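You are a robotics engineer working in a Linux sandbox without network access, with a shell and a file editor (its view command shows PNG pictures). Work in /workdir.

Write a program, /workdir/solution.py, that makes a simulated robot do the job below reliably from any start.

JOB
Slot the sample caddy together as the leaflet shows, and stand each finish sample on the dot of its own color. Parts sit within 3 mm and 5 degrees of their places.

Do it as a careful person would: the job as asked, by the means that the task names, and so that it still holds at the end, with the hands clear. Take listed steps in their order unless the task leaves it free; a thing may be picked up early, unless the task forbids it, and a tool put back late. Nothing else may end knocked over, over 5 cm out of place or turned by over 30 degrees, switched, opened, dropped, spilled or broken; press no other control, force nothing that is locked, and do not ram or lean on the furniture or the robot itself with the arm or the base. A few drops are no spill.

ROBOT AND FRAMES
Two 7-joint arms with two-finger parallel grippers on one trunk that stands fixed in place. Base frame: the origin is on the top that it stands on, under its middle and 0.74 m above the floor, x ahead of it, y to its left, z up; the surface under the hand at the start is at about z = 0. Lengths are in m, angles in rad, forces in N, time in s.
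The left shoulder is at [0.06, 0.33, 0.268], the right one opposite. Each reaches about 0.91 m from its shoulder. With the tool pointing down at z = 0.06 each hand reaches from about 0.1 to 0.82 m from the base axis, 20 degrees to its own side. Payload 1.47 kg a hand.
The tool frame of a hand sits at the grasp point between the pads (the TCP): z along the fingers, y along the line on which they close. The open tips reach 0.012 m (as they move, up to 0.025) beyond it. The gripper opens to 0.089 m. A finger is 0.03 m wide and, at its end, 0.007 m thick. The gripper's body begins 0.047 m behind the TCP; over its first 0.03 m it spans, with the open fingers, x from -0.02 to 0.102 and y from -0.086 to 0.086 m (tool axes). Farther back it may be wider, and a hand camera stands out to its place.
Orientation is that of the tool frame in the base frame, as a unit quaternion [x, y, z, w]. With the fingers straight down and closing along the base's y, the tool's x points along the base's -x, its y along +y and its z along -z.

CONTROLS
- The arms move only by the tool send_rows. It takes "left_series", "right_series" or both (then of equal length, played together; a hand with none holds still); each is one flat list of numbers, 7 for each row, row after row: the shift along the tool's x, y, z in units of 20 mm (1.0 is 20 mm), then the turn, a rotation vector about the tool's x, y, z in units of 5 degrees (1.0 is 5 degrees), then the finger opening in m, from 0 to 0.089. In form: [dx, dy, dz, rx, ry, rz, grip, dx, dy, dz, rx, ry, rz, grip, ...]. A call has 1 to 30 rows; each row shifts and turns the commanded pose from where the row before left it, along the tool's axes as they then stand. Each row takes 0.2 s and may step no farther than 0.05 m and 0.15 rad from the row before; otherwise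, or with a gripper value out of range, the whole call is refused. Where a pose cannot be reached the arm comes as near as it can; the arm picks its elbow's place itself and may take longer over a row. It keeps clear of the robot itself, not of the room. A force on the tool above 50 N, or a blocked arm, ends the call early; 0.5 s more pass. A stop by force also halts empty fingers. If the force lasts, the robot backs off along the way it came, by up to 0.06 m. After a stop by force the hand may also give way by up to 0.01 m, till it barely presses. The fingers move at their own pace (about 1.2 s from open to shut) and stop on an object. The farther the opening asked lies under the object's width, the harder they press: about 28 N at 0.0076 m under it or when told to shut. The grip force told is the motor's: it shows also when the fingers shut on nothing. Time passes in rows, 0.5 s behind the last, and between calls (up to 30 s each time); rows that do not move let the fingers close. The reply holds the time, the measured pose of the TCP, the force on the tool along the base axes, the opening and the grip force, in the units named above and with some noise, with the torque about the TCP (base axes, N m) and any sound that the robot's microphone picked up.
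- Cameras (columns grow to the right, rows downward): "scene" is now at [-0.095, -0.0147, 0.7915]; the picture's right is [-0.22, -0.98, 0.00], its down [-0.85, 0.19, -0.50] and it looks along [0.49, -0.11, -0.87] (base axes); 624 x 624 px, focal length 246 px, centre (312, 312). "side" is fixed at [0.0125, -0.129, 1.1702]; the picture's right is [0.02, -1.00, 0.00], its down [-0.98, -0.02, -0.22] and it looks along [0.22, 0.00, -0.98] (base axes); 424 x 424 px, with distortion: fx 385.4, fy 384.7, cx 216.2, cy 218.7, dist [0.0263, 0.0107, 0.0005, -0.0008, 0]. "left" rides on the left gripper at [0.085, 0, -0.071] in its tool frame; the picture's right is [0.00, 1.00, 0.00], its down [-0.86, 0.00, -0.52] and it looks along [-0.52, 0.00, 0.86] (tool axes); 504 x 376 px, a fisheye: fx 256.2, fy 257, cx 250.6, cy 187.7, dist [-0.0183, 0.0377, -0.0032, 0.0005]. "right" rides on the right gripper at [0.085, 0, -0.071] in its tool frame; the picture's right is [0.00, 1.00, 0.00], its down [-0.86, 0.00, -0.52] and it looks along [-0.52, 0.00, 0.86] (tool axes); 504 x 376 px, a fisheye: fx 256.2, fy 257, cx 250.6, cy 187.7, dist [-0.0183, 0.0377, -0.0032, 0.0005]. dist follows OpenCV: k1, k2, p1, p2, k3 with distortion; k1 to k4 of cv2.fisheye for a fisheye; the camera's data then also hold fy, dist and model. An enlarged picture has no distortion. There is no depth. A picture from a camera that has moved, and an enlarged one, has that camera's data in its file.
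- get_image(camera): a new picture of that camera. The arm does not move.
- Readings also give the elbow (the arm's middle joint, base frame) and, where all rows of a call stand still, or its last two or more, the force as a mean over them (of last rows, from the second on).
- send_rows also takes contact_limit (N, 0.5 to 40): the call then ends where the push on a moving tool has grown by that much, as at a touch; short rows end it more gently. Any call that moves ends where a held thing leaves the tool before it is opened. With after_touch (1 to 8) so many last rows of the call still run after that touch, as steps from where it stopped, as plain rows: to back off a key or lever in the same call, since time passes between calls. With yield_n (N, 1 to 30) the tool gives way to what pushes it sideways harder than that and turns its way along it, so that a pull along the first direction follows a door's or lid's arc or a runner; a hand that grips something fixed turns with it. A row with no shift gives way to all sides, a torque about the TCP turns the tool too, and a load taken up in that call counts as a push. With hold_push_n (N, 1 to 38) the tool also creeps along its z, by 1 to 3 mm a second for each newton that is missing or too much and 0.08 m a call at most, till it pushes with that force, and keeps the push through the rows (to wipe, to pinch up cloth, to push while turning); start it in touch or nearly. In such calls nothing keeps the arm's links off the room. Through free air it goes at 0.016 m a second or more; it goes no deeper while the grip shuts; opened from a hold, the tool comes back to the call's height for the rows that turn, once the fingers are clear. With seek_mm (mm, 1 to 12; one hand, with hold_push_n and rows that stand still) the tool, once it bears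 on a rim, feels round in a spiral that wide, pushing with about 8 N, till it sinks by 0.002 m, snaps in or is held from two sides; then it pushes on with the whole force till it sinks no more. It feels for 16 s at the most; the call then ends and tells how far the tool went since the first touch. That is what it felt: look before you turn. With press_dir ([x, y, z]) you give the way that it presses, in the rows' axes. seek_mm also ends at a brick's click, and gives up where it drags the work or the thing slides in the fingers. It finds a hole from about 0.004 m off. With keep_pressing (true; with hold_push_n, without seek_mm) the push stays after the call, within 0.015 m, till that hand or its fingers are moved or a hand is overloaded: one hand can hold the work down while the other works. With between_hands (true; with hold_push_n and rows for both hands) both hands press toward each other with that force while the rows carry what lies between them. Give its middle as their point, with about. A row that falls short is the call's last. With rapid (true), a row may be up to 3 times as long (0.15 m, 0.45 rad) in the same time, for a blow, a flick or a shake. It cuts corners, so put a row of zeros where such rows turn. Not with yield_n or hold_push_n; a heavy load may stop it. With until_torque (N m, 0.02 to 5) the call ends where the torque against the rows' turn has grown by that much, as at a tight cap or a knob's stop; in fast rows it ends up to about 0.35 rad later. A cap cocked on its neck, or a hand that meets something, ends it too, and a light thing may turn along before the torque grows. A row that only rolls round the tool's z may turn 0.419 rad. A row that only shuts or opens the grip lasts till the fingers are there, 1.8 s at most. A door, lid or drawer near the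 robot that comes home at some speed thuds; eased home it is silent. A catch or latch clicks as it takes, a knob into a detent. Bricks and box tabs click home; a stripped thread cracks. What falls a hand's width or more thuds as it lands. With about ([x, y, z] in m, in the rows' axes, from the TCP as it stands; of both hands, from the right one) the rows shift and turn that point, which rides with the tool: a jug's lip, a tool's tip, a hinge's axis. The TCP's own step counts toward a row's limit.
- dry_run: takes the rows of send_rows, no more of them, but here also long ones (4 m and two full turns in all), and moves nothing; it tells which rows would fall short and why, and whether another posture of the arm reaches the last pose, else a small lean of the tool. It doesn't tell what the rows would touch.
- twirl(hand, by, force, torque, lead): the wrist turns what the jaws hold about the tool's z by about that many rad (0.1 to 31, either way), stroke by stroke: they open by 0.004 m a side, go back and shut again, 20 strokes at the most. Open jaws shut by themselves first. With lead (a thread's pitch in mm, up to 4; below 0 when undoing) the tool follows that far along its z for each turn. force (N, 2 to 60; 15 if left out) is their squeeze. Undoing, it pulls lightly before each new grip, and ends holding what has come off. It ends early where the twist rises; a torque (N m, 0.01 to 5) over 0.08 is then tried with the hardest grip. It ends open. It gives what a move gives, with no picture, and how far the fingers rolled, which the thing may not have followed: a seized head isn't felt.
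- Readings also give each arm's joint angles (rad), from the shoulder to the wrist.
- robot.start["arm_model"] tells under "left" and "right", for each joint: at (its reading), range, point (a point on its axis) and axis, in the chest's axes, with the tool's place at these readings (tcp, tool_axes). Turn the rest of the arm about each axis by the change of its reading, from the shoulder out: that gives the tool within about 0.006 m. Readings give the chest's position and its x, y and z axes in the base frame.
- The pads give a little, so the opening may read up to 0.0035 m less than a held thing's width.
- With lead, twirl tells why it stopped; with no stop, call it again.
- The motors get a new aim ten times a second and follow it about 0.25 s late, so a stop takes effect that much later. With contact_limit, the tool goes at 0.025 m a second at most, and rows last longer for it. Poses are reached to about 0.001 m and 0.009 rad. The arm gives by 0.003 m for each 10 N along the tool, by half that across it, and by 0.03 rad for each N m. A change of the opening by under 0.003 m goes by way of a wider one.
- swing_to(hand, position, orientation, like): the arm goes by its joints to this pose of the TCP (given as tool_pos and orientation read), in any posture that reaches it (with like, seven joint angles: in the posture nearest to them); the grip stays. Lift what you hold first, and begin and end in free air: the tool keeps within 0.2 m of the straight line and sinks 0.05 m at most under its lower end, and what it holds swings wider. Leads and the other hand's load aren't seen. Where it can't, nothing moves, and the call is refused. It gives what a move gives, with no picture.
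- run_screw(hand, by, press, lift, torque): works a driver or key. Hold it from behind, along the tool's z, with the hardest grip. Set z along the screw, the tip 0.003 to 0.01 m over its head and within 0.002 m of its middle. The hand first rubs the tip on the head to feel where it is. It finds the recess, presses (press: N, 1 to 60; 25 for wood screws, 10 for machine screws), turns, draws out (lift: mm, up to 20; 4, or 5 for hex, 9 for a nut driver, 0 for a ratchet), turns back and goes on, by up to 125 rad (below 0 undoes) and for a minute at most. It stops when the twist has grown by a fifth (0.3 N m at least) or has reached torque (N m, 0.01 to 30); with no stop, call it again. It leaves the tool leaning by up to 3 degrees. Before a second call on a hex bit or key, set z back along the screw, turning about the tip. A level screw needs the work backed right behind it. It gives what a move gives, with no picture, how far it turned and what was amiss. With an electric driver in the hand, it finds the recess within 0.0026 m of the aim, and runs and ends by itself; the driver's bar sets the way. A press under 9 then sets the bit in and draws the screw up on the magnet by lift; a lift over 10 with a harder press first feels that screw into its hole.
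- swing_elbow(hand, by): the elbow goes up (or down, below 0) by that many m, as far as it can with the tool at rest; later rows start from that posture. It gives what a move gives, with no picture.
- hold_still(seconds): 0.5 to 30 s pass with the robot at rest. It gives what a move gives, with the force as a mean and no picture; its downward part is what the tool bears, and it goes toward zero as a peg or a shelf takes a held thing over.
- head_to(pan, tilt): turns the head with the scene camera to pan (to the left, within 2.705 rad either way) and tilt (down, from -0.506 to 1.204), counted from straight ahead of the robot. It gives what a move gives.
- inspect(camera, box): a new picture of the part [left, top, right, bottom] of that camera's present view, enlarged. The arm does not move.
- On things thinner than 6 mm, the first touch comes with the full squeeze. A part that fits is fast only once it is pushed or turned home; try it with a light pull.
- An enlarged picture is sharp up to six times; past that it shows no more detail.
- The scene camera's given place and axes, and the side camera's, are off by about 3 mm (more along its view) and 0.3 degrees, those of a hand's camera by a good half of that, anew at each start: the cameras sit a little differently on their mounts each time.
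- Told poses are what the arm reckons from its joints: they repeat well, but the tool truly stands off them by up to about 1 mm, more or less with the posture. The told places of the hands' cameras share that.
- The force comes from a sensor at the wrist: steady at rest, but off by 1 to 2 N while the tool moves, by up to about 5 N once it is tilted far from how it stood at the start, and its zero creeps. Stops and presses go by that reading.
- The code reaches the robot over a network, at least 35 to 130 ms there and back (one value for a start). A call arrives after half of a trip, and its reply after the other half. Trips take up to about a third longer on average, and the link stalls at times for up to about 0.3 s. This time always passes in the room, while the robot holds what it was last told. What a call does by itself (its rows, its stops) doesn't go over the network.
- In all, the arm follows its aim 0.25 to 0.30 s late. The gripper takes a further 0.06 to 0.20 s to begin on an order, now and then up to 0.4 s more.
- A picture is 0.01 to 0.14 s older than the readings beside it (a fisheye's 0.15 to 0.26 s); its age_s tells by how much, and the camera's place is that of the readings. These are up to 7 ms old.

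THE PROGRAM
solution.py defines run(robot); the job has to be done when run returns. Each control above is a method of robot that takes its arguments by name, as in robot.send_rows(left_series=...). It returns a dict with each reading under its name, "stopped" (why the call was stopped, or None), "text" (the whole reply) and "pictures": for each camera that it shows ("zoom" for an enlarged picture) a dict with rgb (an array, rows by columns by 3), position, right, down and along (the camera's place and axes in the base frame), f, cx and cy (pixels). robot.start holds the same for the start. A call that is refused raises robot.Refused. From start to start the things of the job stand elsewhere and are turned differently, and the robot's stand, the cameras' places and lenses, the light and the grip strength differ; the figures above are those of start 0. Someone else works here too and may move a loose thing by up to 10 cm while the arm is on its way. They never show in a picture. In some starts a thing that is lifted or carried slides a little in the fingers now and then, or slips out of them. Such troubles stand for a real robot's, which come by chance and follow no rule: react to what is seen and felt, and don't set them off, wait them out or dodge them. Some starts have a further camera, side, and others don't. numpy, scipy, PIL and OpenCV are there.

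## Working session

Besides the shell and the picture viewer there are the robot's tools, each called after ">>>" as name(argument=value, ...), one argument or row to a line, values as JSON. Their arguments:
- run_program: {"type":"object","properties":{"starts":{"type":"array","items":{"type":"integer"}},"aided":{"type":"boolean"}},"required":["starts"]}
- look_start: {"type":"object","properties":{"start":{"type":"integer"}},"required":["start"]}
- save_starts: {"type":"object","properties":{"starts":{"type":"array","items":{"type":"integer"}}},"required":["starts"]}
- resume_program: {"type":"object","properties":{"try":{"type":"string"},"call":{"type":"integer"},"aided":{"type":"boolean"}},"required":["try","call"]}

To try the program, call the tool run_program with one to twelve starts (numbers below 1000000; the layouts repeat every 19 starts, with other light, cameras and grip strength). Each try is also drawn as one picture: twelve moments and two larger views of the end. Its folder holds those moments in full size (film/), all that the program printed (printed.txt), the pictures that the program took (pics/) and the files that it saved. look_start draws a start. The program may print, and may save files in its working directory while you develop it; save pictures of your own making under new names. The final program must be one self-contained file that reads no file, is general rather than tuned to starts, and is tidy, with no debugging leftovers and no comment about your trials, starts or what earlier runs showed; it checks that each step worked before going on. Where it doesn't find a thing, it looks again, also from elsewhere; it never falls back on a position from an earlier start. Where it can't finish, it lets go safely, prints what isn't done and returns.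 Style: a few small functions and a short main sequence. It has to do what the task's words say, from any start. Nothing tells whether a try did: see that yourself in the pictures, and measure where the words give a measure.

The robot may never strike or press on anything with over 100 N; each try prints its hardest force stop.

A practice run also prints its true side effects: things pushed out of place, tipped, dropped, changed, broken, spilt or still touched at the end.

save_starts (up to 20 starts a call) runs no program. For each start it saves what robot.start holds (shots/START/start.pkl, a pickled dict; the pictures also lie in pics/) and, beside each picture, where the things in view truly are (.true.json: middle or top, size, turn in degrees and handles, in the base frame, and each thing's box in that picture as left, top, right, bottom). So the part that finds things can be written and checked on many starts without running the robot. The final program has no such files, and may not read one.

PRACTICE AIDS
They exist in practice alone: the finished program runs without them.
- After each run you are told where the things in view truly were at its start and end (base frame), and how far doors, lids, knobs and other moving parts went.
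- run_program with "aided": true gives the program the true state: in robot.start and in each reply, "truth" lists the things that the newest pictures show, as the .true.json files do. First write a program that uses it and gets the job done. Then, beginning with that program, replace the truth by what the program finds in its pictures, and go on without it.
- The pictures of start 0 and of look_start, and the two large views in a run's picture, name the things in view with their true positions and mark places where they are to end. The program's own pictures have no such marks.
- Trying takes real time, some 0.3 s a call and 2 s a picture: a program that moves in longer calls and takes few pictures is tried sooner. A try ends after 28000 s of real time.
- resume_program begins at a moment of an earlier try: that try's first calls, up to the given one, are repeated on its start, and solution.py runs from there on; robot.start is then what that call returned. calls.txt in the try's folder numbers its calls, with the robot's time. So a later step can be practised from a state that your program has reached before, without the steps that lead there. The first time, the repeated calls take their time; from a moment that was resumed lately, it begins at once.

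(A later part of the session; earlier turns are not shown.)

```bash
cd /workdir; cat src/p3_arm.py; cat src/p4_bench.py
```

```text
# ---------------------------------------------------------------- an arm: its model and its moves

# The right arm's links with all joints at zero, from the shoulder: link, from, to, radius (mm).
LINKS = [(0, (0, 0, -258), (0, 0, -258), 66), (0, (-68, 0, -228), (-68, 0, -228), 28),
         (0, (0, 0, -210), (0, 0, -110), 52),
         (1, (0, 0, -55), (0, 0, -55), 52), (1, (0, -5, 0), (0, 30, 0), 55),
         (2, (0, 90, 0), (0, 80, 80), 53), (2, (0, 40, 120), (0, 0, 160), 53),
         (3, (0, 0, 205), (52, 15, 293), 53), (3, (52, -30, 293), (52, -30, 293), 51),
         (4, (52, -80, 293), (-25, -80, 370), 51), (4, (-25, -40, 370), (-25, -40, 370), 51),
         (4, (-25, 0, 370), (-25, 0, 465), 49), (5, (-25, -20, 505), (-25, -60, 570), 42),
         (5, (-25, -55, 605), (-25, -50, 636), 42), (6, (-25, 0, 636), (-101, 0, 625), 47),
         (6, (-101, 0, 665), (-101, 0, 705), 44)]
BODY = (boxes((-26, 26, -52, 52, -85, -47), (-33, 33, -52, 52, -125, -85), radius=8)
        + boxes((-38, 38, -50, 50, -160, -115), radius=20) + boxes((-57, -30, -14, 14, -121, -82)))
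CAMERA = boxes((74, 111, -14, 14, -99, -65), (55, 80, -7, 7, -114, -88), (30, 55, -7, 7, -130, -104))
POST = (boxes((-50, 50, -50, 50, -30, 40), radius=30) + boxes((-35, 35, -30, 30, 0, 80), (-145, 78, -29, 29, 70, 112))
        + boxes((-27, 27, -18, 18, 0, 660)).at(pose(-0.017, 0, 0.1, ry=-13 * DEG))
        + boxes((-200, -125, -40, 40, 700, 860)))
REST = np.array([1.45, 0.1, -1.2, 1.0, 0.0, 0.9])
WRAPS = np.arange(7) % 2 == 0


def tip_reach(opening):
    """How far the finger tips reach past the tool point."""
    return np.interp(opening, [0.024, 0.045, 0.060, 0.089], [0.025, 0.024, 0.022, 0.012])


def fingers(opening):
    pad, tip = opening / MM / 2, tip_reach(opening) / MM
    out, back = (np.interp(opening, [0.006, 0.024, 0.045, 0.060, 0.089], values)
                 for values in ([57, 65, 73, 79, 87], [-34, -38, -44, -50, -60]))
    middle = (pad + 16 + out) / 2
    rows = np.array([(-15.5, 15.5, pad, pad + 7, tip - 9, tip), (-15.5, 15.5, pad, pad + 13, tip - 42, tip - 9),
                     (-15, 15, pad, pad + 21, -55, tip - 42), (-9, 9, pad, middle, -70, tip - 46),
                     (-8, 8, middle, out, back - 38, (tip - 46 + back) / 2)])
    return boxes(*rows, *rows * [1, 1, -1, -1, 1, 1])


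def shortest_path(postures, is_free):
    """The postures, by number, that lead from the first to the second along free joint lines."""
    cost = (norm((postures[:, None] - postures) * [1, 1, 0.8, 0.8, 0.4, 0.5, 0.2], axis=-1) + 0.2) ** 1.1
    checked = set()
    for _ in range(120):
        total, towards = dijkstra(cost, indices=1, return_predecessors=True)
        if np.isinf(total[0]):
            break
        path = [0]
        while path[-1] != 1:
            path.append(towards[path[-1]])
        for i, j in set(zip(path, path[1:])) - checked:
            if not is_free(np.linspace(postures[i], postures[j], 2 + int(cost[i, j] / 0.05))):
                cost[i, j] = cost[j, i] = np.inf
                break
            checked.add((i, j))
        else:
            return path[1:]
    return []


class Arm:
    """One arm: its kinematics, its shape and its commanded pose."""

    def __init__(self, robot, hand):
        self.robot, self.hand = robot, hand
        self.reading, self.mount, self.dead_ends = robot.start, np.eye(4), np.zeros((0, 7))
        self.load = self.holds_out = None
        model = robot.start["arm_model"][hand]
        chest = pose(*robot.start["chest position"])
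        chest[:3, :3] = np.transpose(robot.start["chest axes"])
        self.limits = np.array(model["range"]).T
        self.set_axes(unit(np.array(model["axis"]) @ chest[:3, :3].T), apply(chest, np.array(model["point"])))
        self.opening, self.aim = self.gap, pose(*self.tool[:3, 3])
        self.aim[:3, :3] = chest[:3, :3] @ Rotation.from_matrix(model["tool_axes"]).inv().as_matrix()
        self.lens = Picture(robot.start["pictures"][hand])
        self.camera = inv(self.aim) @ self.lens.T
        home = self.frames(-np.array(model["at"]))
        self.tool_home = home[7] @ self.aim
        self.set_axes(*self.joint_lines(home))
        side = np.array([1, -1 if hand == "left" else 1, 1])
        parts = [(link, beads(a * side, b * side, radius)) for link, a, b, radius in LINKS]
        self.balls = joined(part for _, part in parts).at(pose(*self.points[0]))
        self.link = np.concatenate([[link] * len(part.size) for link, part in parts])
        self.pool = self.random_postures(4000)
        self.pool_tools = self.tool_at(self.pool)

    # kinematics

    def set_axes(self, axes, points):
        self.axes, self.points, self.twists = axes, points, np.zeros((7, 4, 4))
        self.twists[:, :3, :3] = np.cross(np.eye(3), axes[:, None])
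        self.twists[:, :3, 3] = np.cross(points, axes)

    def frames(self, q):
        """How each link has moved at the joint angles q."""
        angle = q[..., None, None]
        turns = np.eye(4) + np.sin(angle) * self.twists + (1 - np.cos(angle)) * (self.twists @ self.twists)
        start = np.broadcast_to(np.eye(4), q.shape[:-1] + (4, 4))
        return np.stack(list(itertools.accumulate(np.moveaxis(turns, -3, 0), np.matmul, initial=start)), -3)

    def joint_lines(self, frames):
        axes, points = (np.einsum("...kij,kj->...ki", frames[..., :7, :3, :3], v) for v in (self.axes, self.points))
        return axes, points + frames[..., :7, :3, 3]

    def tool_at(self, q):
        return self.frames(q)[..., 7, :, :] @ self.tool_home

    def solve(self, targets, q, steps):
        """Step the postures q toward the tool poses by the least joint motion; also tell which arrived."""
        for _ in range(steps):
            frames = self.frames(q)
            tool, (axes, points) = frames[:, 7] @ self.tool_home, self.joint_lines(frames)
            jacobian = np.concatenate([np.cross(axes, tool[:, None, :3, 3] - points), axes], -1)
            error = np.c_[(targets - tool)[..., :3, 3], vector(targets @ inv(tool))[:, 3:]]
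            change = (jacobian @ np.linalg.solve(jacobian.mT @ jacobian + 1e-4 * np.eye(6), error[..., None]))[..., 0]
            q = q + change / np.maximum(1, abs(change).max(1, keepdims=True) / 0.6)
        return q, norm(error, axis=1) < 0.002

    def random_postures(self, count):
        """Postures with the elbow up and the tool about downward."""
        q = RANDOM.uniform([-2.6, -1.3, -1.3, 0.7, -0.6, -0.5, -3], [2.9, 1.1, 1.3, 2.9, 0.6, 0.5, 3], (count, 7))
        q[:, 5] += np.pi - q[:, 1] - q[:, 3]
        return q.clip(*self.limits)

    def hand_boxes(self, opening, load=None):
        """The gripper, and what it holds, in the tool's frame."""
        return BODY + CAMERA + fingers(opening) + (load.boxes if load else boxes())

    def arm_boxes(self, q):
        return Boxes(self.frames(q)[..., self.link, :, :] @ self.balls.T, self.balls.size)

    def boxes_at(self, q, loaded=True):
        return self.arm_boxes(q) + self.hand_boxes(self.gap, self.load if loaded else None).at(self.tool_at(q))

    def sight(self, q):
        """A stand-in for the picture that the hand camera would take in the posture q."""
        picture = copy.copy(self.lens)
        picture.T = self.tool_at(q) @ self.camera
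        return picture

    def clearance(self, q, hand, obstacles):
        """For each posture, how far the arm is from the obstacles, and it and its hand from itself."""
        balls = self.arm_boxes(q)
        far_end = balls[self.link > 4] + hand.at(self.tool_at(q))
        return np.minimum(balls[self.link > 1].gap(obstacles), far_end.gap(balls[self.link < 3].grown(0.006)))

    # planning

    def postures_for(self, paths, hand, obstacles, seeds=10):
        """For each path of tool poses, the best posture to start it from, and its cost (inf for none)."""
        distance = apart(paths[:, :1], self.pool_tools) + RANDOM.uniform(0, 0.12, (len(paths), len(self.pool)))
        q = self.pool[np.argsort(distance, 1)[:, :seeds]]
        q[:, 0] = self.q
        targets = np.repeat(paths, seeds, 0)
        q, good = self.solve(targets[:, 0], q.reshape(-1, 7), 14)
        track = [np.where(WRAPS, (q + np.pi) % (2 * np.pi) - np.pi, q)]
        for step in range(1, paths.shape[1]):
            q, arrived = self.solve(targets[:, step], track[-1], 3)
            track.append(q)
            good &= arrived
        track = np.stack(track, 1)
        slack = np.minimum(track - self.limits[0], self.limits[1] - track).min((1, 2))
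        motion = abs(np.diff(track, axis=1)).max(2, initial=0).sum(1)
        good &= (slack > 0.06) & (motion < 0.1 + 7 * apart(targets[:, 0], targets[:, -1]))
        gap = np.zeros(len(track))
        if good.any():
            checked = track[good][:, np.unique(np.linspace(0, paths.shape[1] - 1, 3).astype(int))]
            gap[good] = self.clearance(checked.reshape(-1, 7), hand, obstacles).reshape(len(checked), -1).min(1)
        cost = (0.06 / np.maximum(gap, MM) + 0.2 / np.clip(slack, 0.01, 0.4) + 0.5 * motion
                + 0.3 * abs(track[:, 0, [2, 4]]).sum(1) + 0.1 * norm(track[:, 0] - self.q, axis=1)
                + 100 * (norm(track[:, :1] - self.dead_ends, axis=-1) < 0.5).sum(1))
        cost = np.where(good & (gap > 8 * MM), cost, np.inf).reshape(-1, seeds)
        return track[:, 0].reshape(-1, seeds, 7)[np.arange(len(paths)), cost.argmin(1)], cost.min(1)

    def room_left(self, q, obstacles, height):
        """For each posture, how far the arm and its hand are from the obstacles, and the hand above that height."""
        hand = self.hand_boxes(self.gap, self.load)
        placed = hand.at(self.tool_at(q))
        return np.min([self.clearance(q, hand, obstacles), placed.gap(obstacles), placed.lowest() - height], 0)

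    def route(self, goal, obstacles, height):
        """Postures that lead to the goal along straight joint lines, clear of the obstacles and above that height."""
        def gaps(q):
            return self.room_left(q, obstacles, height)

        ends = np.array([self.q, goal])
        for count, spread, margin in [(400, 0.1, 0.03)] + 4 * [(60, 0.6, 0.03)] + 8 * [(60, 0.4, 0.02)]:
            need = min(margin, gaps(ends).min() - 2 * MM)
            near = ends[0] + RANDOM.choice([0, 0, 0.25, 0.5, 0.75, 1, 1], (count, 1)) * (ends[1] - ends[0])
            near += RANDOM.normal(size=(count, 7)) * RANDOM.uniform(spread, spread + 0.7, (count, 1))
            nodes = np.vstack([near, self.random_postures(count // 4)]).clip(*self.limits + [[0.1], [-0.1]])
            nodes = np.vstack([ends, nodes[gaps(nodes) > margin]])
            if path := shortest_path(nodes, lambda q: gaps(q).min() >= need):
                return nodes[path]
        raise Failed(f"the {self.hand} arm finds no free way")

    # readings and moves

    @property
    def q(self):
        return np.array(self.reading[f"{self.hand}_joint angles"])

    @property
    def waiting(self):
        """Its posture while the other arm works: out of the way, unless it holds a board out."""
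        return np.r_[REST, self.q[6]] if self.holds_out is None else self.holds_out

    @property
    def gap(self):
        return self.reading[f"{self.hand}_finger_gap"]

    @property
    def tool(self):
        turn = Rotation.from_quat(self.reading[f"{self.hand}_orientation"]).as_rotvec()
        return pose(*self.reading[f"{self.hand}_tool_pos"], *turn)

    def call(self, control, **arguments):
        try:
            self.reading = getattr(self.robot, control)(**arguments)
        except self.robot.Refused as refusal:
            raise Failed(f"{control} was refused: {refusal}") from None
        return self.reading

    def swing(self, q):
        """Go to the posture q along the straight joint line, in legs that keep the tool's way flat."""
        way = self.tool_at(np.linspace(self.q, q, 11))
        bulge = way[:, :3, 3] - np.linspace(way[0, :3, 3], way[-1, :3, 3], 11)
        if norm(bulge, axis=1).max() > 0.15 or way[:, 2, 3].min() < way[[0, -1], 2, 3].min() - 0.03:
            self.swing((self.q + q) / 2)
            return self.swing(q)
        for _ in range(2):
            self.call("swing_to", hand=self.hand, position=way[-1, :3, 3].tolist(), like=q.tolist(),
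                      orientation=Rotation.from_matrix(way[-1, :3, :3]).as_quat().tolist())
            self.aim = way[-1]
            if self.reading["stopped"] or apart(self.aim, self.tool) > 5 * MM:
                self.aim = self.tool
                raise Failed(f"the {self.hand} arm did not arrive: {self.reading['stopped']}")
            if apart(self.arm_boxes(q).T, self.arm_boxes(self.q).T).max() < 0.01:
                return

    def move(self, *targets, opening=None, step=0.03, **options):
        """Go through the tool poses in straight lines. Returns why the move was stopped, if it was."""
        self.opening = self.opening if opening is None else opening
        rows = []
        for target in targets or [self.aim]:
            change = vector(inv(self.aim) @ target)
            count = int(np.clip(np.ceil(max(norm(change[:3]) / step, norm(change[3:]) / 0.13)), 1, 30 // max(1, len(targets))))
            way = self.aim @ pose(*np.outer(change, np.linspace(0, 1, count + 1)))
            rows += [[*row, self.opening] for row in vector(inv(way[:-1]) @ way[1:]) / np.repeat([0.02, 5 * DEG], 3)]
            self.aim = target
        self.call("send_rows", **{f"{self.hand}_series": np.ravel(rows).tolist()}, **options)
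        if self.reading["stopped"] or apart(self.aim, self.tool) > 3 * MM:
            self.aim = self.tool
        return self.reading["stopped"]

    def press(self, rows, **options):
        """Press straight down with a steady force for some rows, then ease off."""
        if not self.move(*[self.aim] * rows, hold_push_n=10, press_dir=(-self.aim[2, :3]).tolist(), **options):
            self.aim = pose(z=-0.004) @ self.tool
            self.move(pose(z=0.004) @ self.aim)

# ---------------------------------------------------------------- finding the bench, the base and the parts

LEAFLET_LEAN = 30 * DEG


def lattice(x0, x1, y0, y1, step, z=0.0):
    return np.stack(np.broadcast_arrays(np.arange(x0, x1, step)[:, None], np.arange(y0, y1, step), z), -1)


def commonest_tone(picture, points, screens):
    """The color that most of the points in view have."""
    points = points.reshape(-1, 3)
    tones = picture.tones(picture.project(points[picture.sees(points, screens)]))
    tones = tones[::1 + len(tones) // 300]
    hues = tones - tones.mean(1, keepdims=True)
    alike = norm(hues[:, None] - hues, axis=-1) < 0.05
    return np.median(tones[alike[np.argmax(alike.sum(1))]], 0) if len(tones) else np.zeros(3)


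def tint(picture, points):
    """The colors at the points, taken against the mat's: free of the camera's cast and exposure."""
    return picture.tones(picture.project(points)) - picture.mat


def off_mat(picture, points):
    change = tint(picture, points)
    light = change.mean(-1)
    return (norm(change - light[..., None], axis=-1) > 0.085) | (light < -0.7) | (light > 0.5)


def find_bench(picture, screens):
    """The mat's pose, points all over it, and boxes for the walls around it and for the leaflet on it."""
    cells = lattice(-0.4, 1.2, -1.2, 1.2, 0.004)
    mat = picture.sees(cells.reshape(-1, 3), POST).reshape(cells.shape[:2]) & ~off_mat(picture, cells)
    pieces, _ = ndimage.label(ndimage.binary_opening(mat, np.ones((11, 11))))
    points = cells[(pieces > 0) & (np.bincount(pieces.ravel())[pieces] > 800)]
    if len(points) < 10000:
        raise Failed("the bench is not in view")
    middle, size, angle = cv2.minAreaRect(points[:, :2].astype(np.float32))
    T, (x, y) = pose(*middle, rz=((angle + 45) % 90 - 45) * DEG), np.sort(size) / 2
    cells = lattice(-x, x, -y, y, 0.004)
    points = apply(T, cells.reshape(-1, 3))
    covered = (off_mat(picture, points) & picture.sees(points, screens)).reshape(cells.shape[:2])
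    pieces, _ = ndimage.label(ndimage.binary_opening(covered, np.ones((25, 25))))
    walls = boxes(*np.array([(x + 0.005, 2, -2, 2, 0, 2), (-2, 2, y + 0.005, 2, 0, 2), (-2, 2, -2, -y - 0.005, 0, 0.25)]) / MM)
    for piece in set(pieces[-5]) - {0}:
        foot = int(np.median(np.argmax(pieces == piece, 0)[pieces[-5] == piece]))
        edge = cells[foot + 5, pieces[foot + 5] == piece, 1] / MM
        walls += boxes((-8, 300, edge.min() - 5, edge.max() + 5, -50, 315)).at(pose(cells[foot, 0, 0], ry=LEAFLET_LEAN))
    return T, points.reshape(cells.shape), walls.at(T)


def find_base(picture, screens, bench, ground):
    """The light, warm board of the base's size, fitted to its outline, slots and dots."""
    cells = ground + [0, 0, BASE_TOP]
    color = tint(picture, cells)
    wood = ((color[..., 0] - color[..., 2] > 0.55) & (color.mean(-1) > 0)).astype(np.float32)
    patch, turns, scores = lattice(-0.18, 0.181, -0.18, 0.181, 0.004), np.arange(-90, 90, 3) * DEG, []
    for turn in turns:
        beyond = (abs(apply(pose(rz=-turn), patch)[..., :2]) - BASE.boxes.size[0, :2]).max(-1)
        scores.append(cv2.filter2D(wood, -1, np.where(beyond < 0, 1.0, -1.0 * (beyond < 0.02))))
    turn, row, column = np.unravel_index(np.argmax(scores), np.shape(scores))
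    poses = (pose(*cells[row, column], rz=heading(bench) + turns[turn])
             @ grid(x=(0.008, 0.002), y=(0.008, 0.002), rz=(3 * DEG, DEG)))
    return locate([(picture, screens)], BASE, poses, 3 * MM, doubt(5, 5, 0, 0, 0, 2))


def disc_color(picture, screens, T):
    """The color of a level disc at T, a dot or the top of a sample; NaN unless all of it is in view."""
    points = apply(T, lattice(-0.01, 0.011, -0.01, 0.011, 0.004).reshape(-1, 3))
    return np.median(tint(picture, points), 0) if picture.sees(points, screens).all() else np.full(3, np.nan)


def clip_attitude(picture, screens, clip):
    """A clip's pose as its upper face tells it: plain when upright, one notch on its side, a cross upside down."""
    sides = clip.top @ pose(rz=np.angle(((clip.T[0, :3] + 1j * clip.T[1, :3]) ** 4).sum()) / 4 + np.arange(4) * np.pi / 2)
    points = apply(sides, lattice(0.005, 0.0085, -0.007, 0.0075, 0.001).reshape(-1, 3))
    if not picture.sees(points.reshape(-1, 3), screens).all():
        return clip.T
    strips = tint(picture, points).reshape(4, 4, 15, 3)
    notched = norm(strips[:, :, 6:9].mean(2) - strips[:, :, [0, 14]].mean(2), axis=-1).max(1) > 0.28
    return pose(z=-clip.top[2, 3]) @ sides[notched.argmax()] @ ATTITUDES[CLIP][min(notched.sum(), 2)]


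def is_gone(picture, screens, thing):
    """Whether the picture shows mat where the thing should be."""
    points = apply(thing.T, core(thing.shape, 0.5))
    return np.mean(picture.sees(points, screens) & ~off_mat(picture, points)) > 0.7


def stands_out(picture, screens, shape, T):
    """Whether there is mostly mat around a thing at T, as far as known things do not hide it."""
    edges = moved(shape.edges, T)
    middle = apply(T, core(shape, 0))[0]
    outline = edges[facing(picture, edges)[1], 0]
    ring = outline + unit(outline - middle) * 0.012
    ring = ring[picture.sees(on_bench(picture, ring), screens)]
    return np.sum(~off_mat(picture, ring)) >= 0.45 * len(ring)


def on_bench(picture, points):
    """Where the rays to the points meet the bench."""
    return picture.eye + (points - picture.eye) * picture.eye[2] / (picture.eye[2] - points[:, 2:])


def search(picture, screens, shape, rests, ground):
    """A few fits of the shape, in one of the attitudes `rests`, to what is neither mat nor known."""
    inner = core(shape, 0.6)
    middle = apply(rests[0], inner).mean(0)
    spots = ground.reshape(-1, 3) + middle
    spots = spots[picture.shows(picture.project(spots)) & off_mat(picture, spots)]
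    spots = spots[picture.sees(on_bench(picture, spots), screens) & picture.sees(spots, screens)]
    poses, fits = (pose(*(spots - middle).T)[:, None] @ rests).reshape(-1, 4, 4), []
    poses = poses[off_mat(picture, apply(poses, inner)).mean(1) > 0.85]
    if len(poses):
        scores = edge_scores(picture, shape.edges[::1 + len(shape.edges) // 400], poses, 2.5 * MM)
        while len(fits) < 4 and scores.max() > 0:
            T = poses[np.argmax(scores)]
            scores[apart(poses, T) < 0.012] = -1
            spread = rest_doubt(Thing(shape, T), 4, 8 if shape in ATTITUDES else 1)
            fits.append(refine([(picture, screens)], shape, T, spread, 4 * MM))
    return sorted(fits, key=lambda fit: -fit.score)


def is_plywood(picture, points):
    """Which points show the face of a board: it is yellower than the base and the racks."""
    red, green, blue = np.moveaxis(tint(picture, points), -1, 0)
    return (red - green > 0.17) & (green - blue > red - green) & (green - blue < 1.8 * (red - green))


def without(picture, things):
    """The picture with these things painted out."""
    picture = copy.deepcopy(picture)
    for thing in things:
        outline = cv2.convexHull(picture.project(apply(thing.T, thing.shape.edges[:, 0])).astype(np.int32))
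        cv2.fillConvexPoly(picture.rgb, outline, np.exp(picture.mat).tolist())
    return picture


def swarm(pictures, shape, near):
    """The pose of a board that lies or leans about the point `near`.

    A swarm of random poses closes in on those that have plywood inside their outline and none outside."""
    def plywood(points):
        return sum(is_plywood(picture, points) for picture in pictures)

    rim, middle = shape.edges[shape.edges[:, 3, 1] > 0.9], pose(z=0.025)
    rim = moved(rim[::len(rim) // 40], inv(middle)) * [1, 0, 1]
    spots = near * [1, 1, 0] + RANDOM.uniform([-0.2, -0.2, 0], [0.2, 0.2, 0.1], (200000, 3))
    spots = spots[np.argsort(-plywood(spots))[:8000]]
    roll, pitch, yaw = RANDOM.normal([np.pi / 2, 0, 0], [0.7, 0.3, 10], (len(spots), 3)).T
    poses = pose(*spots.T, rz=yaw) @ pose(ry=pitch) @ pose(rx=roll)
    for size in np.geomspace(12, 1.5, 14):
        inside, outside = (plywood(apply(poses, rim[:, 0] + way * size * MM * rim[:, 2])).mean(1) for way in (-1, 1))
        best = poses[np.argsort(outside / 2 - inside)[:60]]
        steps = RANDOM.normal(size=(60, 40, 6)) * doubt(*size * np.array([0.6, 0.6, 0.6, 1, 0.4, 0.4]))
        poses = (best[:, None] @ pose(*np.moveaxis(steps, -1, 0)) @ pose(ry=np.arange(40) * np.pi)).reshape(-1, 4, 4)
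    return best[0] @ inv(middle)


def find_board(views, shape, near, seats, known):
    """The best of a few fits of a board that has fallen near a point or into a seat, apart from the known things."""
    pictures = [without(picture, [thing for thing in known if thing.shape in BOARDS]) for picture, _ in views]
    along, spread = grid(x=(0.03, 0.002)), doubt(3, 3, 3, 3, 3, 3)
    fits = [locate(views, shape, T @ along, 2 * MM, spread) for T in seats + [swarm(pictures, shape, near) for _ in range(3)]]
    return max(fits, key=lambda fit: fit.closeness * (fit.score > 0.65))
```

```bash
cd /workdir; cat src/p1_geometry.py
```

```text
"""Slot the sample caddy together and stand each finish sample on the dot of its own color.

The scene camera finds the bench and the parts, a hand camera measures each part and its place
by fitting their edges, and a box model of the arms keeps every move clear of the room.
A pose is a 4 x 4 matrix in the robot's base frame; lengths are in m unless marked as mm.
"""
import copy
import itertools
from contextlib import suppress
from dataclasses import dataclass, field, replace

import cv2
import numpy as np
from scipy import ndimage
from scipy.optimize import linear_sum_assignment
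from scipy.sparse.csgraph import dijkstra
from scipy.spatial.transform import Rotation

MM = 0.001
DEG = np.pi / 180
RANDOM = np.random.default_rng(0)
inv, norm = np.linalg.inv, np.linalg.norm


class Failed(Exception):
    """A step did not work."""


def retry(times, step, *arguments):
    for _ in range(times - 1):
        with suppress(Failed):
            return step(*arguments)
    return step(*arguments)


# ---------------------------------------------------------------- poses

def pose(x=0.0, y=0.0, z=0.0, rx=0.0, ry=0.0, rz=0.0):
    """A shift and a rotation vector as a pose; arrays give a stack of poses."""
    v = np.stack(np.broadcast_arrays(x, y, z, rx, ry, rz), -1).astype(float)
    T = np.tile(np.eye(4), v.shape[:-1] + (1, 1))
    T[..., :3, :3] = Rotation.from_rotvec(v[..., 3:].reshape(-1, 3)).as_matrix().reshape(v.shape[:-1] + (3, 3))
    T[..., :3, 3] = v[..., :3]
    return T


def vector(T):
    """The shift and rotation vector of a pose or a stack of poses."""
    turn = Rotation.from_matrix(T[..., :3, :3].reshape(-1, 3, 3)).as_rotvec()
    return np.concatenate([T[..., :3, 3], turn.reshape(T.shape[:-2] + (3,))], -1)


def grid(**ranges):
    """All poses whose named freedoms run from -limit to limit, each given as (limit, step)."""
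    axes = [np.arange(-round(limit / step), round(limit / step) + 1) * step for limit, step in ranges.values()]
    return pose(**{name: values.ravel() for name, values in zip(ranges, np.meshgrid(*axes))})


def apply(T, points):
    return points @ np.swapaxes(T[..., :3, :3], -1, -2) + T[..., None, :3, 3]


def unit(v):
    return v / np.maximum(norm(v, axis=-1, keepdims=True), 1e-12)


def heading(T):
    return np.arctan2(T[1, 0], T[0, 0])


def apart(A, B):
    return norm(A[..., :3, 3] - B[..., :3, 3], axis=-1)


# ---------------------------------------------------------------- boxes: what is in the way of an arm or of a view

@dataclass
class Boxes:
    """Rounded boxes: the poses of their middles, and rows of three half sizes and a radius."""
    T: np.ndarray
    size: np.ndarray

    def __getitem__(self, which):
        return Boxes(self.T[..., which, :, :], self.size[which])

    def __add__(self, other):
        return Boxes(np.concatenate([self.T, other.T], -3), np.vstack([self.size, other.size]))

    def at(self, T):
        return Boxes(T[..., None, :, :] @ self.T, self.size)

    def grown(self, by):
        return Boxes(self.T, self.size + [0, 0, 0, by])

    def lowest(self):
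        return (self.T[..., 2, 3] - (abs(self.T[..., 2, :3]) * self.size[:, :3]).sum(-1) - self.size[:, 3]).min(-1)

    def hide(self, eye, points):
        """Which points lie in or behind one of the boxes, seen from the eye."""
        rays, middles = points - eye, self.T[:, :3, 3] - eye
        aside = (middles ** 2).sum(1) - np.maximum(unit(rays) @ middles.T, 0) ** 2
        i, j = np.nonzero(aside < (norm(self.size[:, :3], axis=1) + self.size[:, 3]) ** 2)
        start, way = (np.einsum("nki,nk->ni", self.T[j, :3, :3], v) for v in (-middles[j], rays[i]))
        half = self.size[j, :3] + self.size[j, 3:]
        ends = (np.stack([-half, half]) - start) / (way + 1e-12)
        hit = (ends.min(0).max(1, initial=0) < ends.max(0).min(1, initial=1)) & (abs(start) > half).any(1)
        return np.bincount(i[hit], minlength=len(points)) > 0

    def gap(self, others, far=0.05):
        """For each of a stack of placings, at least how far these boxes are from the others."""
        local = apply(inv(others.T), self.T[:, None, :, :3, 3])
        rough = norm(np.maximum(abs(local) - others.size[:, None, :3], 0), axis=-1) - others.size[:, None, 3]
        row, j, i = np.nonzero(rough - norm(self.size[:, :3], axis=1) - self.size[:, 3] < far)
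        other = np.broadcast_to(others.T, self.T.shape[:1] + others.T.shape[-3:])[row, j]
        between, a, b, gaps = inv(self.T[row, i]) @ other, self.size[i], others.size[j], []
        for T, own, foreign in ((between, a, b), (inv(between), b, a)):
            clear = abs(T[:, :3, 3]) - own[:, :3] - (abs(T[:, :3, :3]) * foreign[:, None, :3]).sum(-1)
            gaps.append(norm(np.maximum(clear, 0), axis=1) + np.minimum(clear.max(1), 0))
        least = np.full(len(self.T), far)
        np.minimum.at(least, row, np.maximum(*gaps) - a[:, 3] - b[:, 3])
        return least


def boxes(*rows, radius=0.0):
    """Boxes from rows of x0, x1, y0, y1, z0, z1 in mm, the rounding included."""
    ends = np.reshape(rows, (-1, 3, 2)) * MM
    halves = np.maximum(np.ptp(ends, axis=2) / 2 - radius * MM, 0)
    return Boxes(pose(*ends.mean(2).T), np.c_[halves, np.full(len(ends), radius * MM)])


def beads(a, b, radius):
    """A row of balls from a to b (mm)."""
    middles = np.linspace(a, b, 1 + int(np.ceil(norm(np.subtract(a, b)) / radius)))
    return boxes(*np.repeat(middles, 2, 1) + np.tile([-radius, radius], 3), radius=radius)


def joined(several):
    return sum(several, boxes())


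# ---------------------------------------------------------------- shapes of the parts

@dataclass
class Prism:
    """An outline (mm) in the x-y plane of `frame`, drawn out along z from `low` to `high`.

    The rows of `rim` tell how far outward and endward the two faces at its rims are turned."""
    outline: list
    low: float
    high: float
    frame: np.ndarray = field(default_factory=pose)
    rim: tuple = ((1, 0), (0, 1))

    def at(self, T):
        return replace(self, frame=T @ self.frame)

    def edges(self, step):
        """Rows of point, tangent and the normals of both faces."""
        corners, low, high = np.array(self.outline) * MM, self.low * MM, self.high * MM
        sides = np.roll(corners, -1, 0) - corners
        normals = np.c_[unit(sides)[:, ::-1] * [1, -1], np.zeros(len(sides))]
        rows = []
        for i, (a, side) in enumerate(zip(corners, sides)):
            for end, way in ((low, -1), (high, 1)):
                rows += line([*a, end], [*(a + side), end], *unit(np.dot(self.rim, [normals[i], [0, 0, way]])), step)
            rows += line([*a, low], [*a, high], normals[i - 1], normals[i], step)
        return moved(np.array(rows), self.frame)

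    def hides(self, T, eye, points):
        """Which points this solid, standing at T, hides from the eye."""
        into = inv(T @ self.frame)
        eye = apply(into, eye[None])[0]
        ray = apply(into, points) - eye
        ends = (np.array([self.low + 0.1, self.high - 0.1]) * MM - eye[2]) / (ray[:, 2:] + 1e-12)
        enter = np.maximum(ends.min(1), 0)[:, None]
        leave = np.minimum(ends.max(1), 1 - 0.8 * MM / norm(ray, axis=1))[:, None]
        corner = np.array(self.outline) * MM - eye[:2]
        side = np.roll(corner, -1, 0) - corner
        det = ray[:, :1] * side[:, 1] - ray[:, 1:2] * side[:, 0] + 1e-15
        along = (corner[:, 0] * side[:, 1] - corner[:, 1] * side[:, 0]) / det
        share = (corner[:, 0] * ray[:, 1:2] - corner[:, 1] * ray[:, :1]) / det
        crosses = (share >= 0) & (share < 1)
        through = (crosses & (along > enter) & (along < leave)).any(1)
        return (enter < leave)[:, 0] & (through | ((crosses & (along < enter)).sum(1) % 2 == 1))


def line(a, b, normal_a, normal_b, step):
    a, b = np.array(a), np.array(b)
    count = max(1, round(norm(b - a) / step))
    return [[a + (b - a) * (i + 0.5) / count, unit(b - a), normal_a, normal_b] for i in range(count)]


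def moved(edges, T):
    out = edges @ np.swapaxes(T[..., None, :3, :3], -1, -2)
    out[..., 0, :] += T[..., None, :3, 3]
    return out


def rectangle(x0, x1, y0, y1):
    return [(x0, y0), (x1, y0), (x1, y1), (x0, y1)]


def circle(radius):
    return [(radius * np.cos(t), radius * np.sin(t)) for t in np.arange(0, 360, 10) * DEG]


def mirrored(half):
    return half + [(-x, z) for x, z in reversed(half)]


def notch(x, mouth, way):
    """A chamfered notch in the edge at the height `mouth`, cut upward (way 1) or downward (-1)."""
    half = [(5.9, 0), (3.4, 2.5), (3.4, 25)]
    return [(x + way * side * dx, mouth + way * dz) for side, run in ((-1, half), (1, half[::-1])) for dx, dz in run]


@dataclass(eq=False)
class Shape:
    """A kind of thing: solids and marks for the cameras, boxes for the planner."""
    name: str
    solids: list
    boxes: Boxes
    step: float
    symmetry: int = 2
    marks: list = field(default_factory=list)

    def __post_init__(self):
        rows = [solid.edges(self.step) for solid in self.solids]
        for mark in self.marks:
            for a, b in zip(np.array(mark) * MM, np.roll(mark, -1, 0) * MM):
                rows.append(line([*a, 0], [*b, 0], [0, 0, 1], [0, 0, 1], self.step))
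        self.edges = np.vstack(rows)
        self.turns = pose(rz=np.arange(self.symmetry) * 2 * np.pi / self.symmetry)


def core(shape, scale):
    """Points about the shape's first box, at that share of its half sizes."""
    box = shape.boxes[0]
    return apply(box.T, np.array(list(itertools.product([-scale, 0, scale], repeat=3))) * box.size[:3])


UPRIGHT = pose(rx=np.pi / 2)
SLOTS_Y = (-96, -32, 32, 96)
SIDES_X = (55, -55)
DOTS = [(x, y) for x in (27.5, -27.5) for y in (64, 0, -64)]
BASE_TOP = 20 * MM
COMB = notch(32, 0, 1) + notch(96, 0, 1) + [(110.5, 0), (113, 2.5), (113, 50)]
TABBED = [(16, 0), (16, -8), (18, -10), (38, -10), (40, -8), (40, 0), (72, 0), (72, 47.5), (69.5, 50)]

DIVIDER = Shape("short divider", [Prism(mirrored(TABBED + notch(55, 50, -1) + notch(0, 50, -1)[:3]), -3, 3, UPRIGHT)],
                boxes((-72, 72, -3, 3, -10, 50)), 1.5 * MM)
LONG_SIDE = Shape("long side", [Prism(mirrored(COMB), -3, 3, UPRIGHT)], boxes((-113, 113, -3, 3, 0, 50)), 1.5 * MM)
HANDLE = Shape("handle panel", [Prism(mirrored(COMB + [(78, 50), (58, 115), (51, 122), (40, 125)]), -3, 3, UPRIGHT)],
               boxes((-113, 113, -3, 3, 0, 50), (-53, 53, -3, 3, 50, 125))
               + joined(boxes((-25, 0, -3, 3, 0, 72)).at(pose(rz=turn) @ pose(0.078, 0, 0.05, ry=-17 * DEG)) for turn in (0, np.pi)),
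               1.5 * MM)
CLIP = Shape("corner clip", [Prism(rectangle(-11.5, 11.5, -11.5, 11.5), 0, 22)],
             boxes((-11.5, 11.5, -11.5, 11.5, 0, 22)), MM, 4)
SAMPLE = Shape("finish sample", [Prism(circle(22.5), 2, 78, rim=((1, 0), (1, 1)))]
               + [Prism(circle(20.5), low, low + 3, rim=((1, 1), (0, 1))) for low in (0, 77)],
               joined(boxes((-16, 16, -16, 16, 0, 80)).at(pose(rz=turn * DEG)) for turn in (0, 30, 60)), 3 * MM, 12)
SAMPLE.turns = np.vstack([SAMPLE.turns, pose(z=0.08, rx=np.pi) @ SAMPLE.turns])
BASE = Shape("base", [Prism(rectangle(-84, 84, -125, 125), -17, 0)], boxes((-84, 84, -125, 125, -20, 0)), 3 * MM,
             marks=[rectangle(x - 12.5, x + 12.5, y - 3.4, y + 3.4) for x in (-28, 28) for y in SLOTS_Y])
BOARDS = (DIVIDER, LONG_SIDE, HANDLE)
ATTITUDES = {CLIP: [pose(), pose(0.011, 0, 0.0115, ry=-np.pi / 2), pose(z=0.022, ry=np.pi)],
             SAMPLE: [pose(), pose(0.04, 0, 0.0225, ry=-np.pi / 2)]}


@dataclass(eq=False)
class Thing:
    """A thing of some shape at the pose T, and the colors that its top has shown."""
    shape: Shape
    T: np.ndarray
    colors: list = field(default_factory=list)

    @property
    def color(self):
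        return np.nanmedian(self.colors, 0)

    @property
    def boxes(self):
        return self.shape.boxes.at(self.T)

    @property
    def middle(self):
        return self.boxes.T[0, :3, 3]

    @property
    def top(self):
        """The middle of a clip's or a sample's upper side."""
        return pose(*self.middle + [0, 0, 0.011 if self.shape is CLIP else 0.0225 if self.tipped else 0.04])

    @property
    def tipped(self):
        """By how many quarter turns it has fallen over."""
        return round(np.arccos(np.clip(self.T[2, 2], -1, 1)) / (np.pi / 2))

    @property
    def is_lying_board(self):
        return self.shape in BOARDS and self.tipped > 0


def filled_rack(name, length, width, boards):
    """A rack with boards (shape, y, z in mm) standing in it, as one shape; its first box is the rack's own."""
    held = [Thing(shape, pose(0, y * MM, z * MM)) for shape, y, z in boards]
    solids = [Prism(rectangle(-length, length, -width, width), 0, 24)] + [board.shape.solids[0].at(board.T) for board in held]
    block = boxes((-length, length, -width, width, 0, 24))
    return Shape(name, solids, joined([block] + [board.boxes for board in held]), 3 * MM), held


RACKS = [filled_rack("divider rack", 60, 78, [(DIVIDER, y, 16) for y in (-60, -20, 20, 60)]),
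         filled_rack("panel rack", 80, 63, [(LONG_SIDE, 45, 6), (LONG_SIDE, 0, 6), (HANDLE, -45, 6)])]
```

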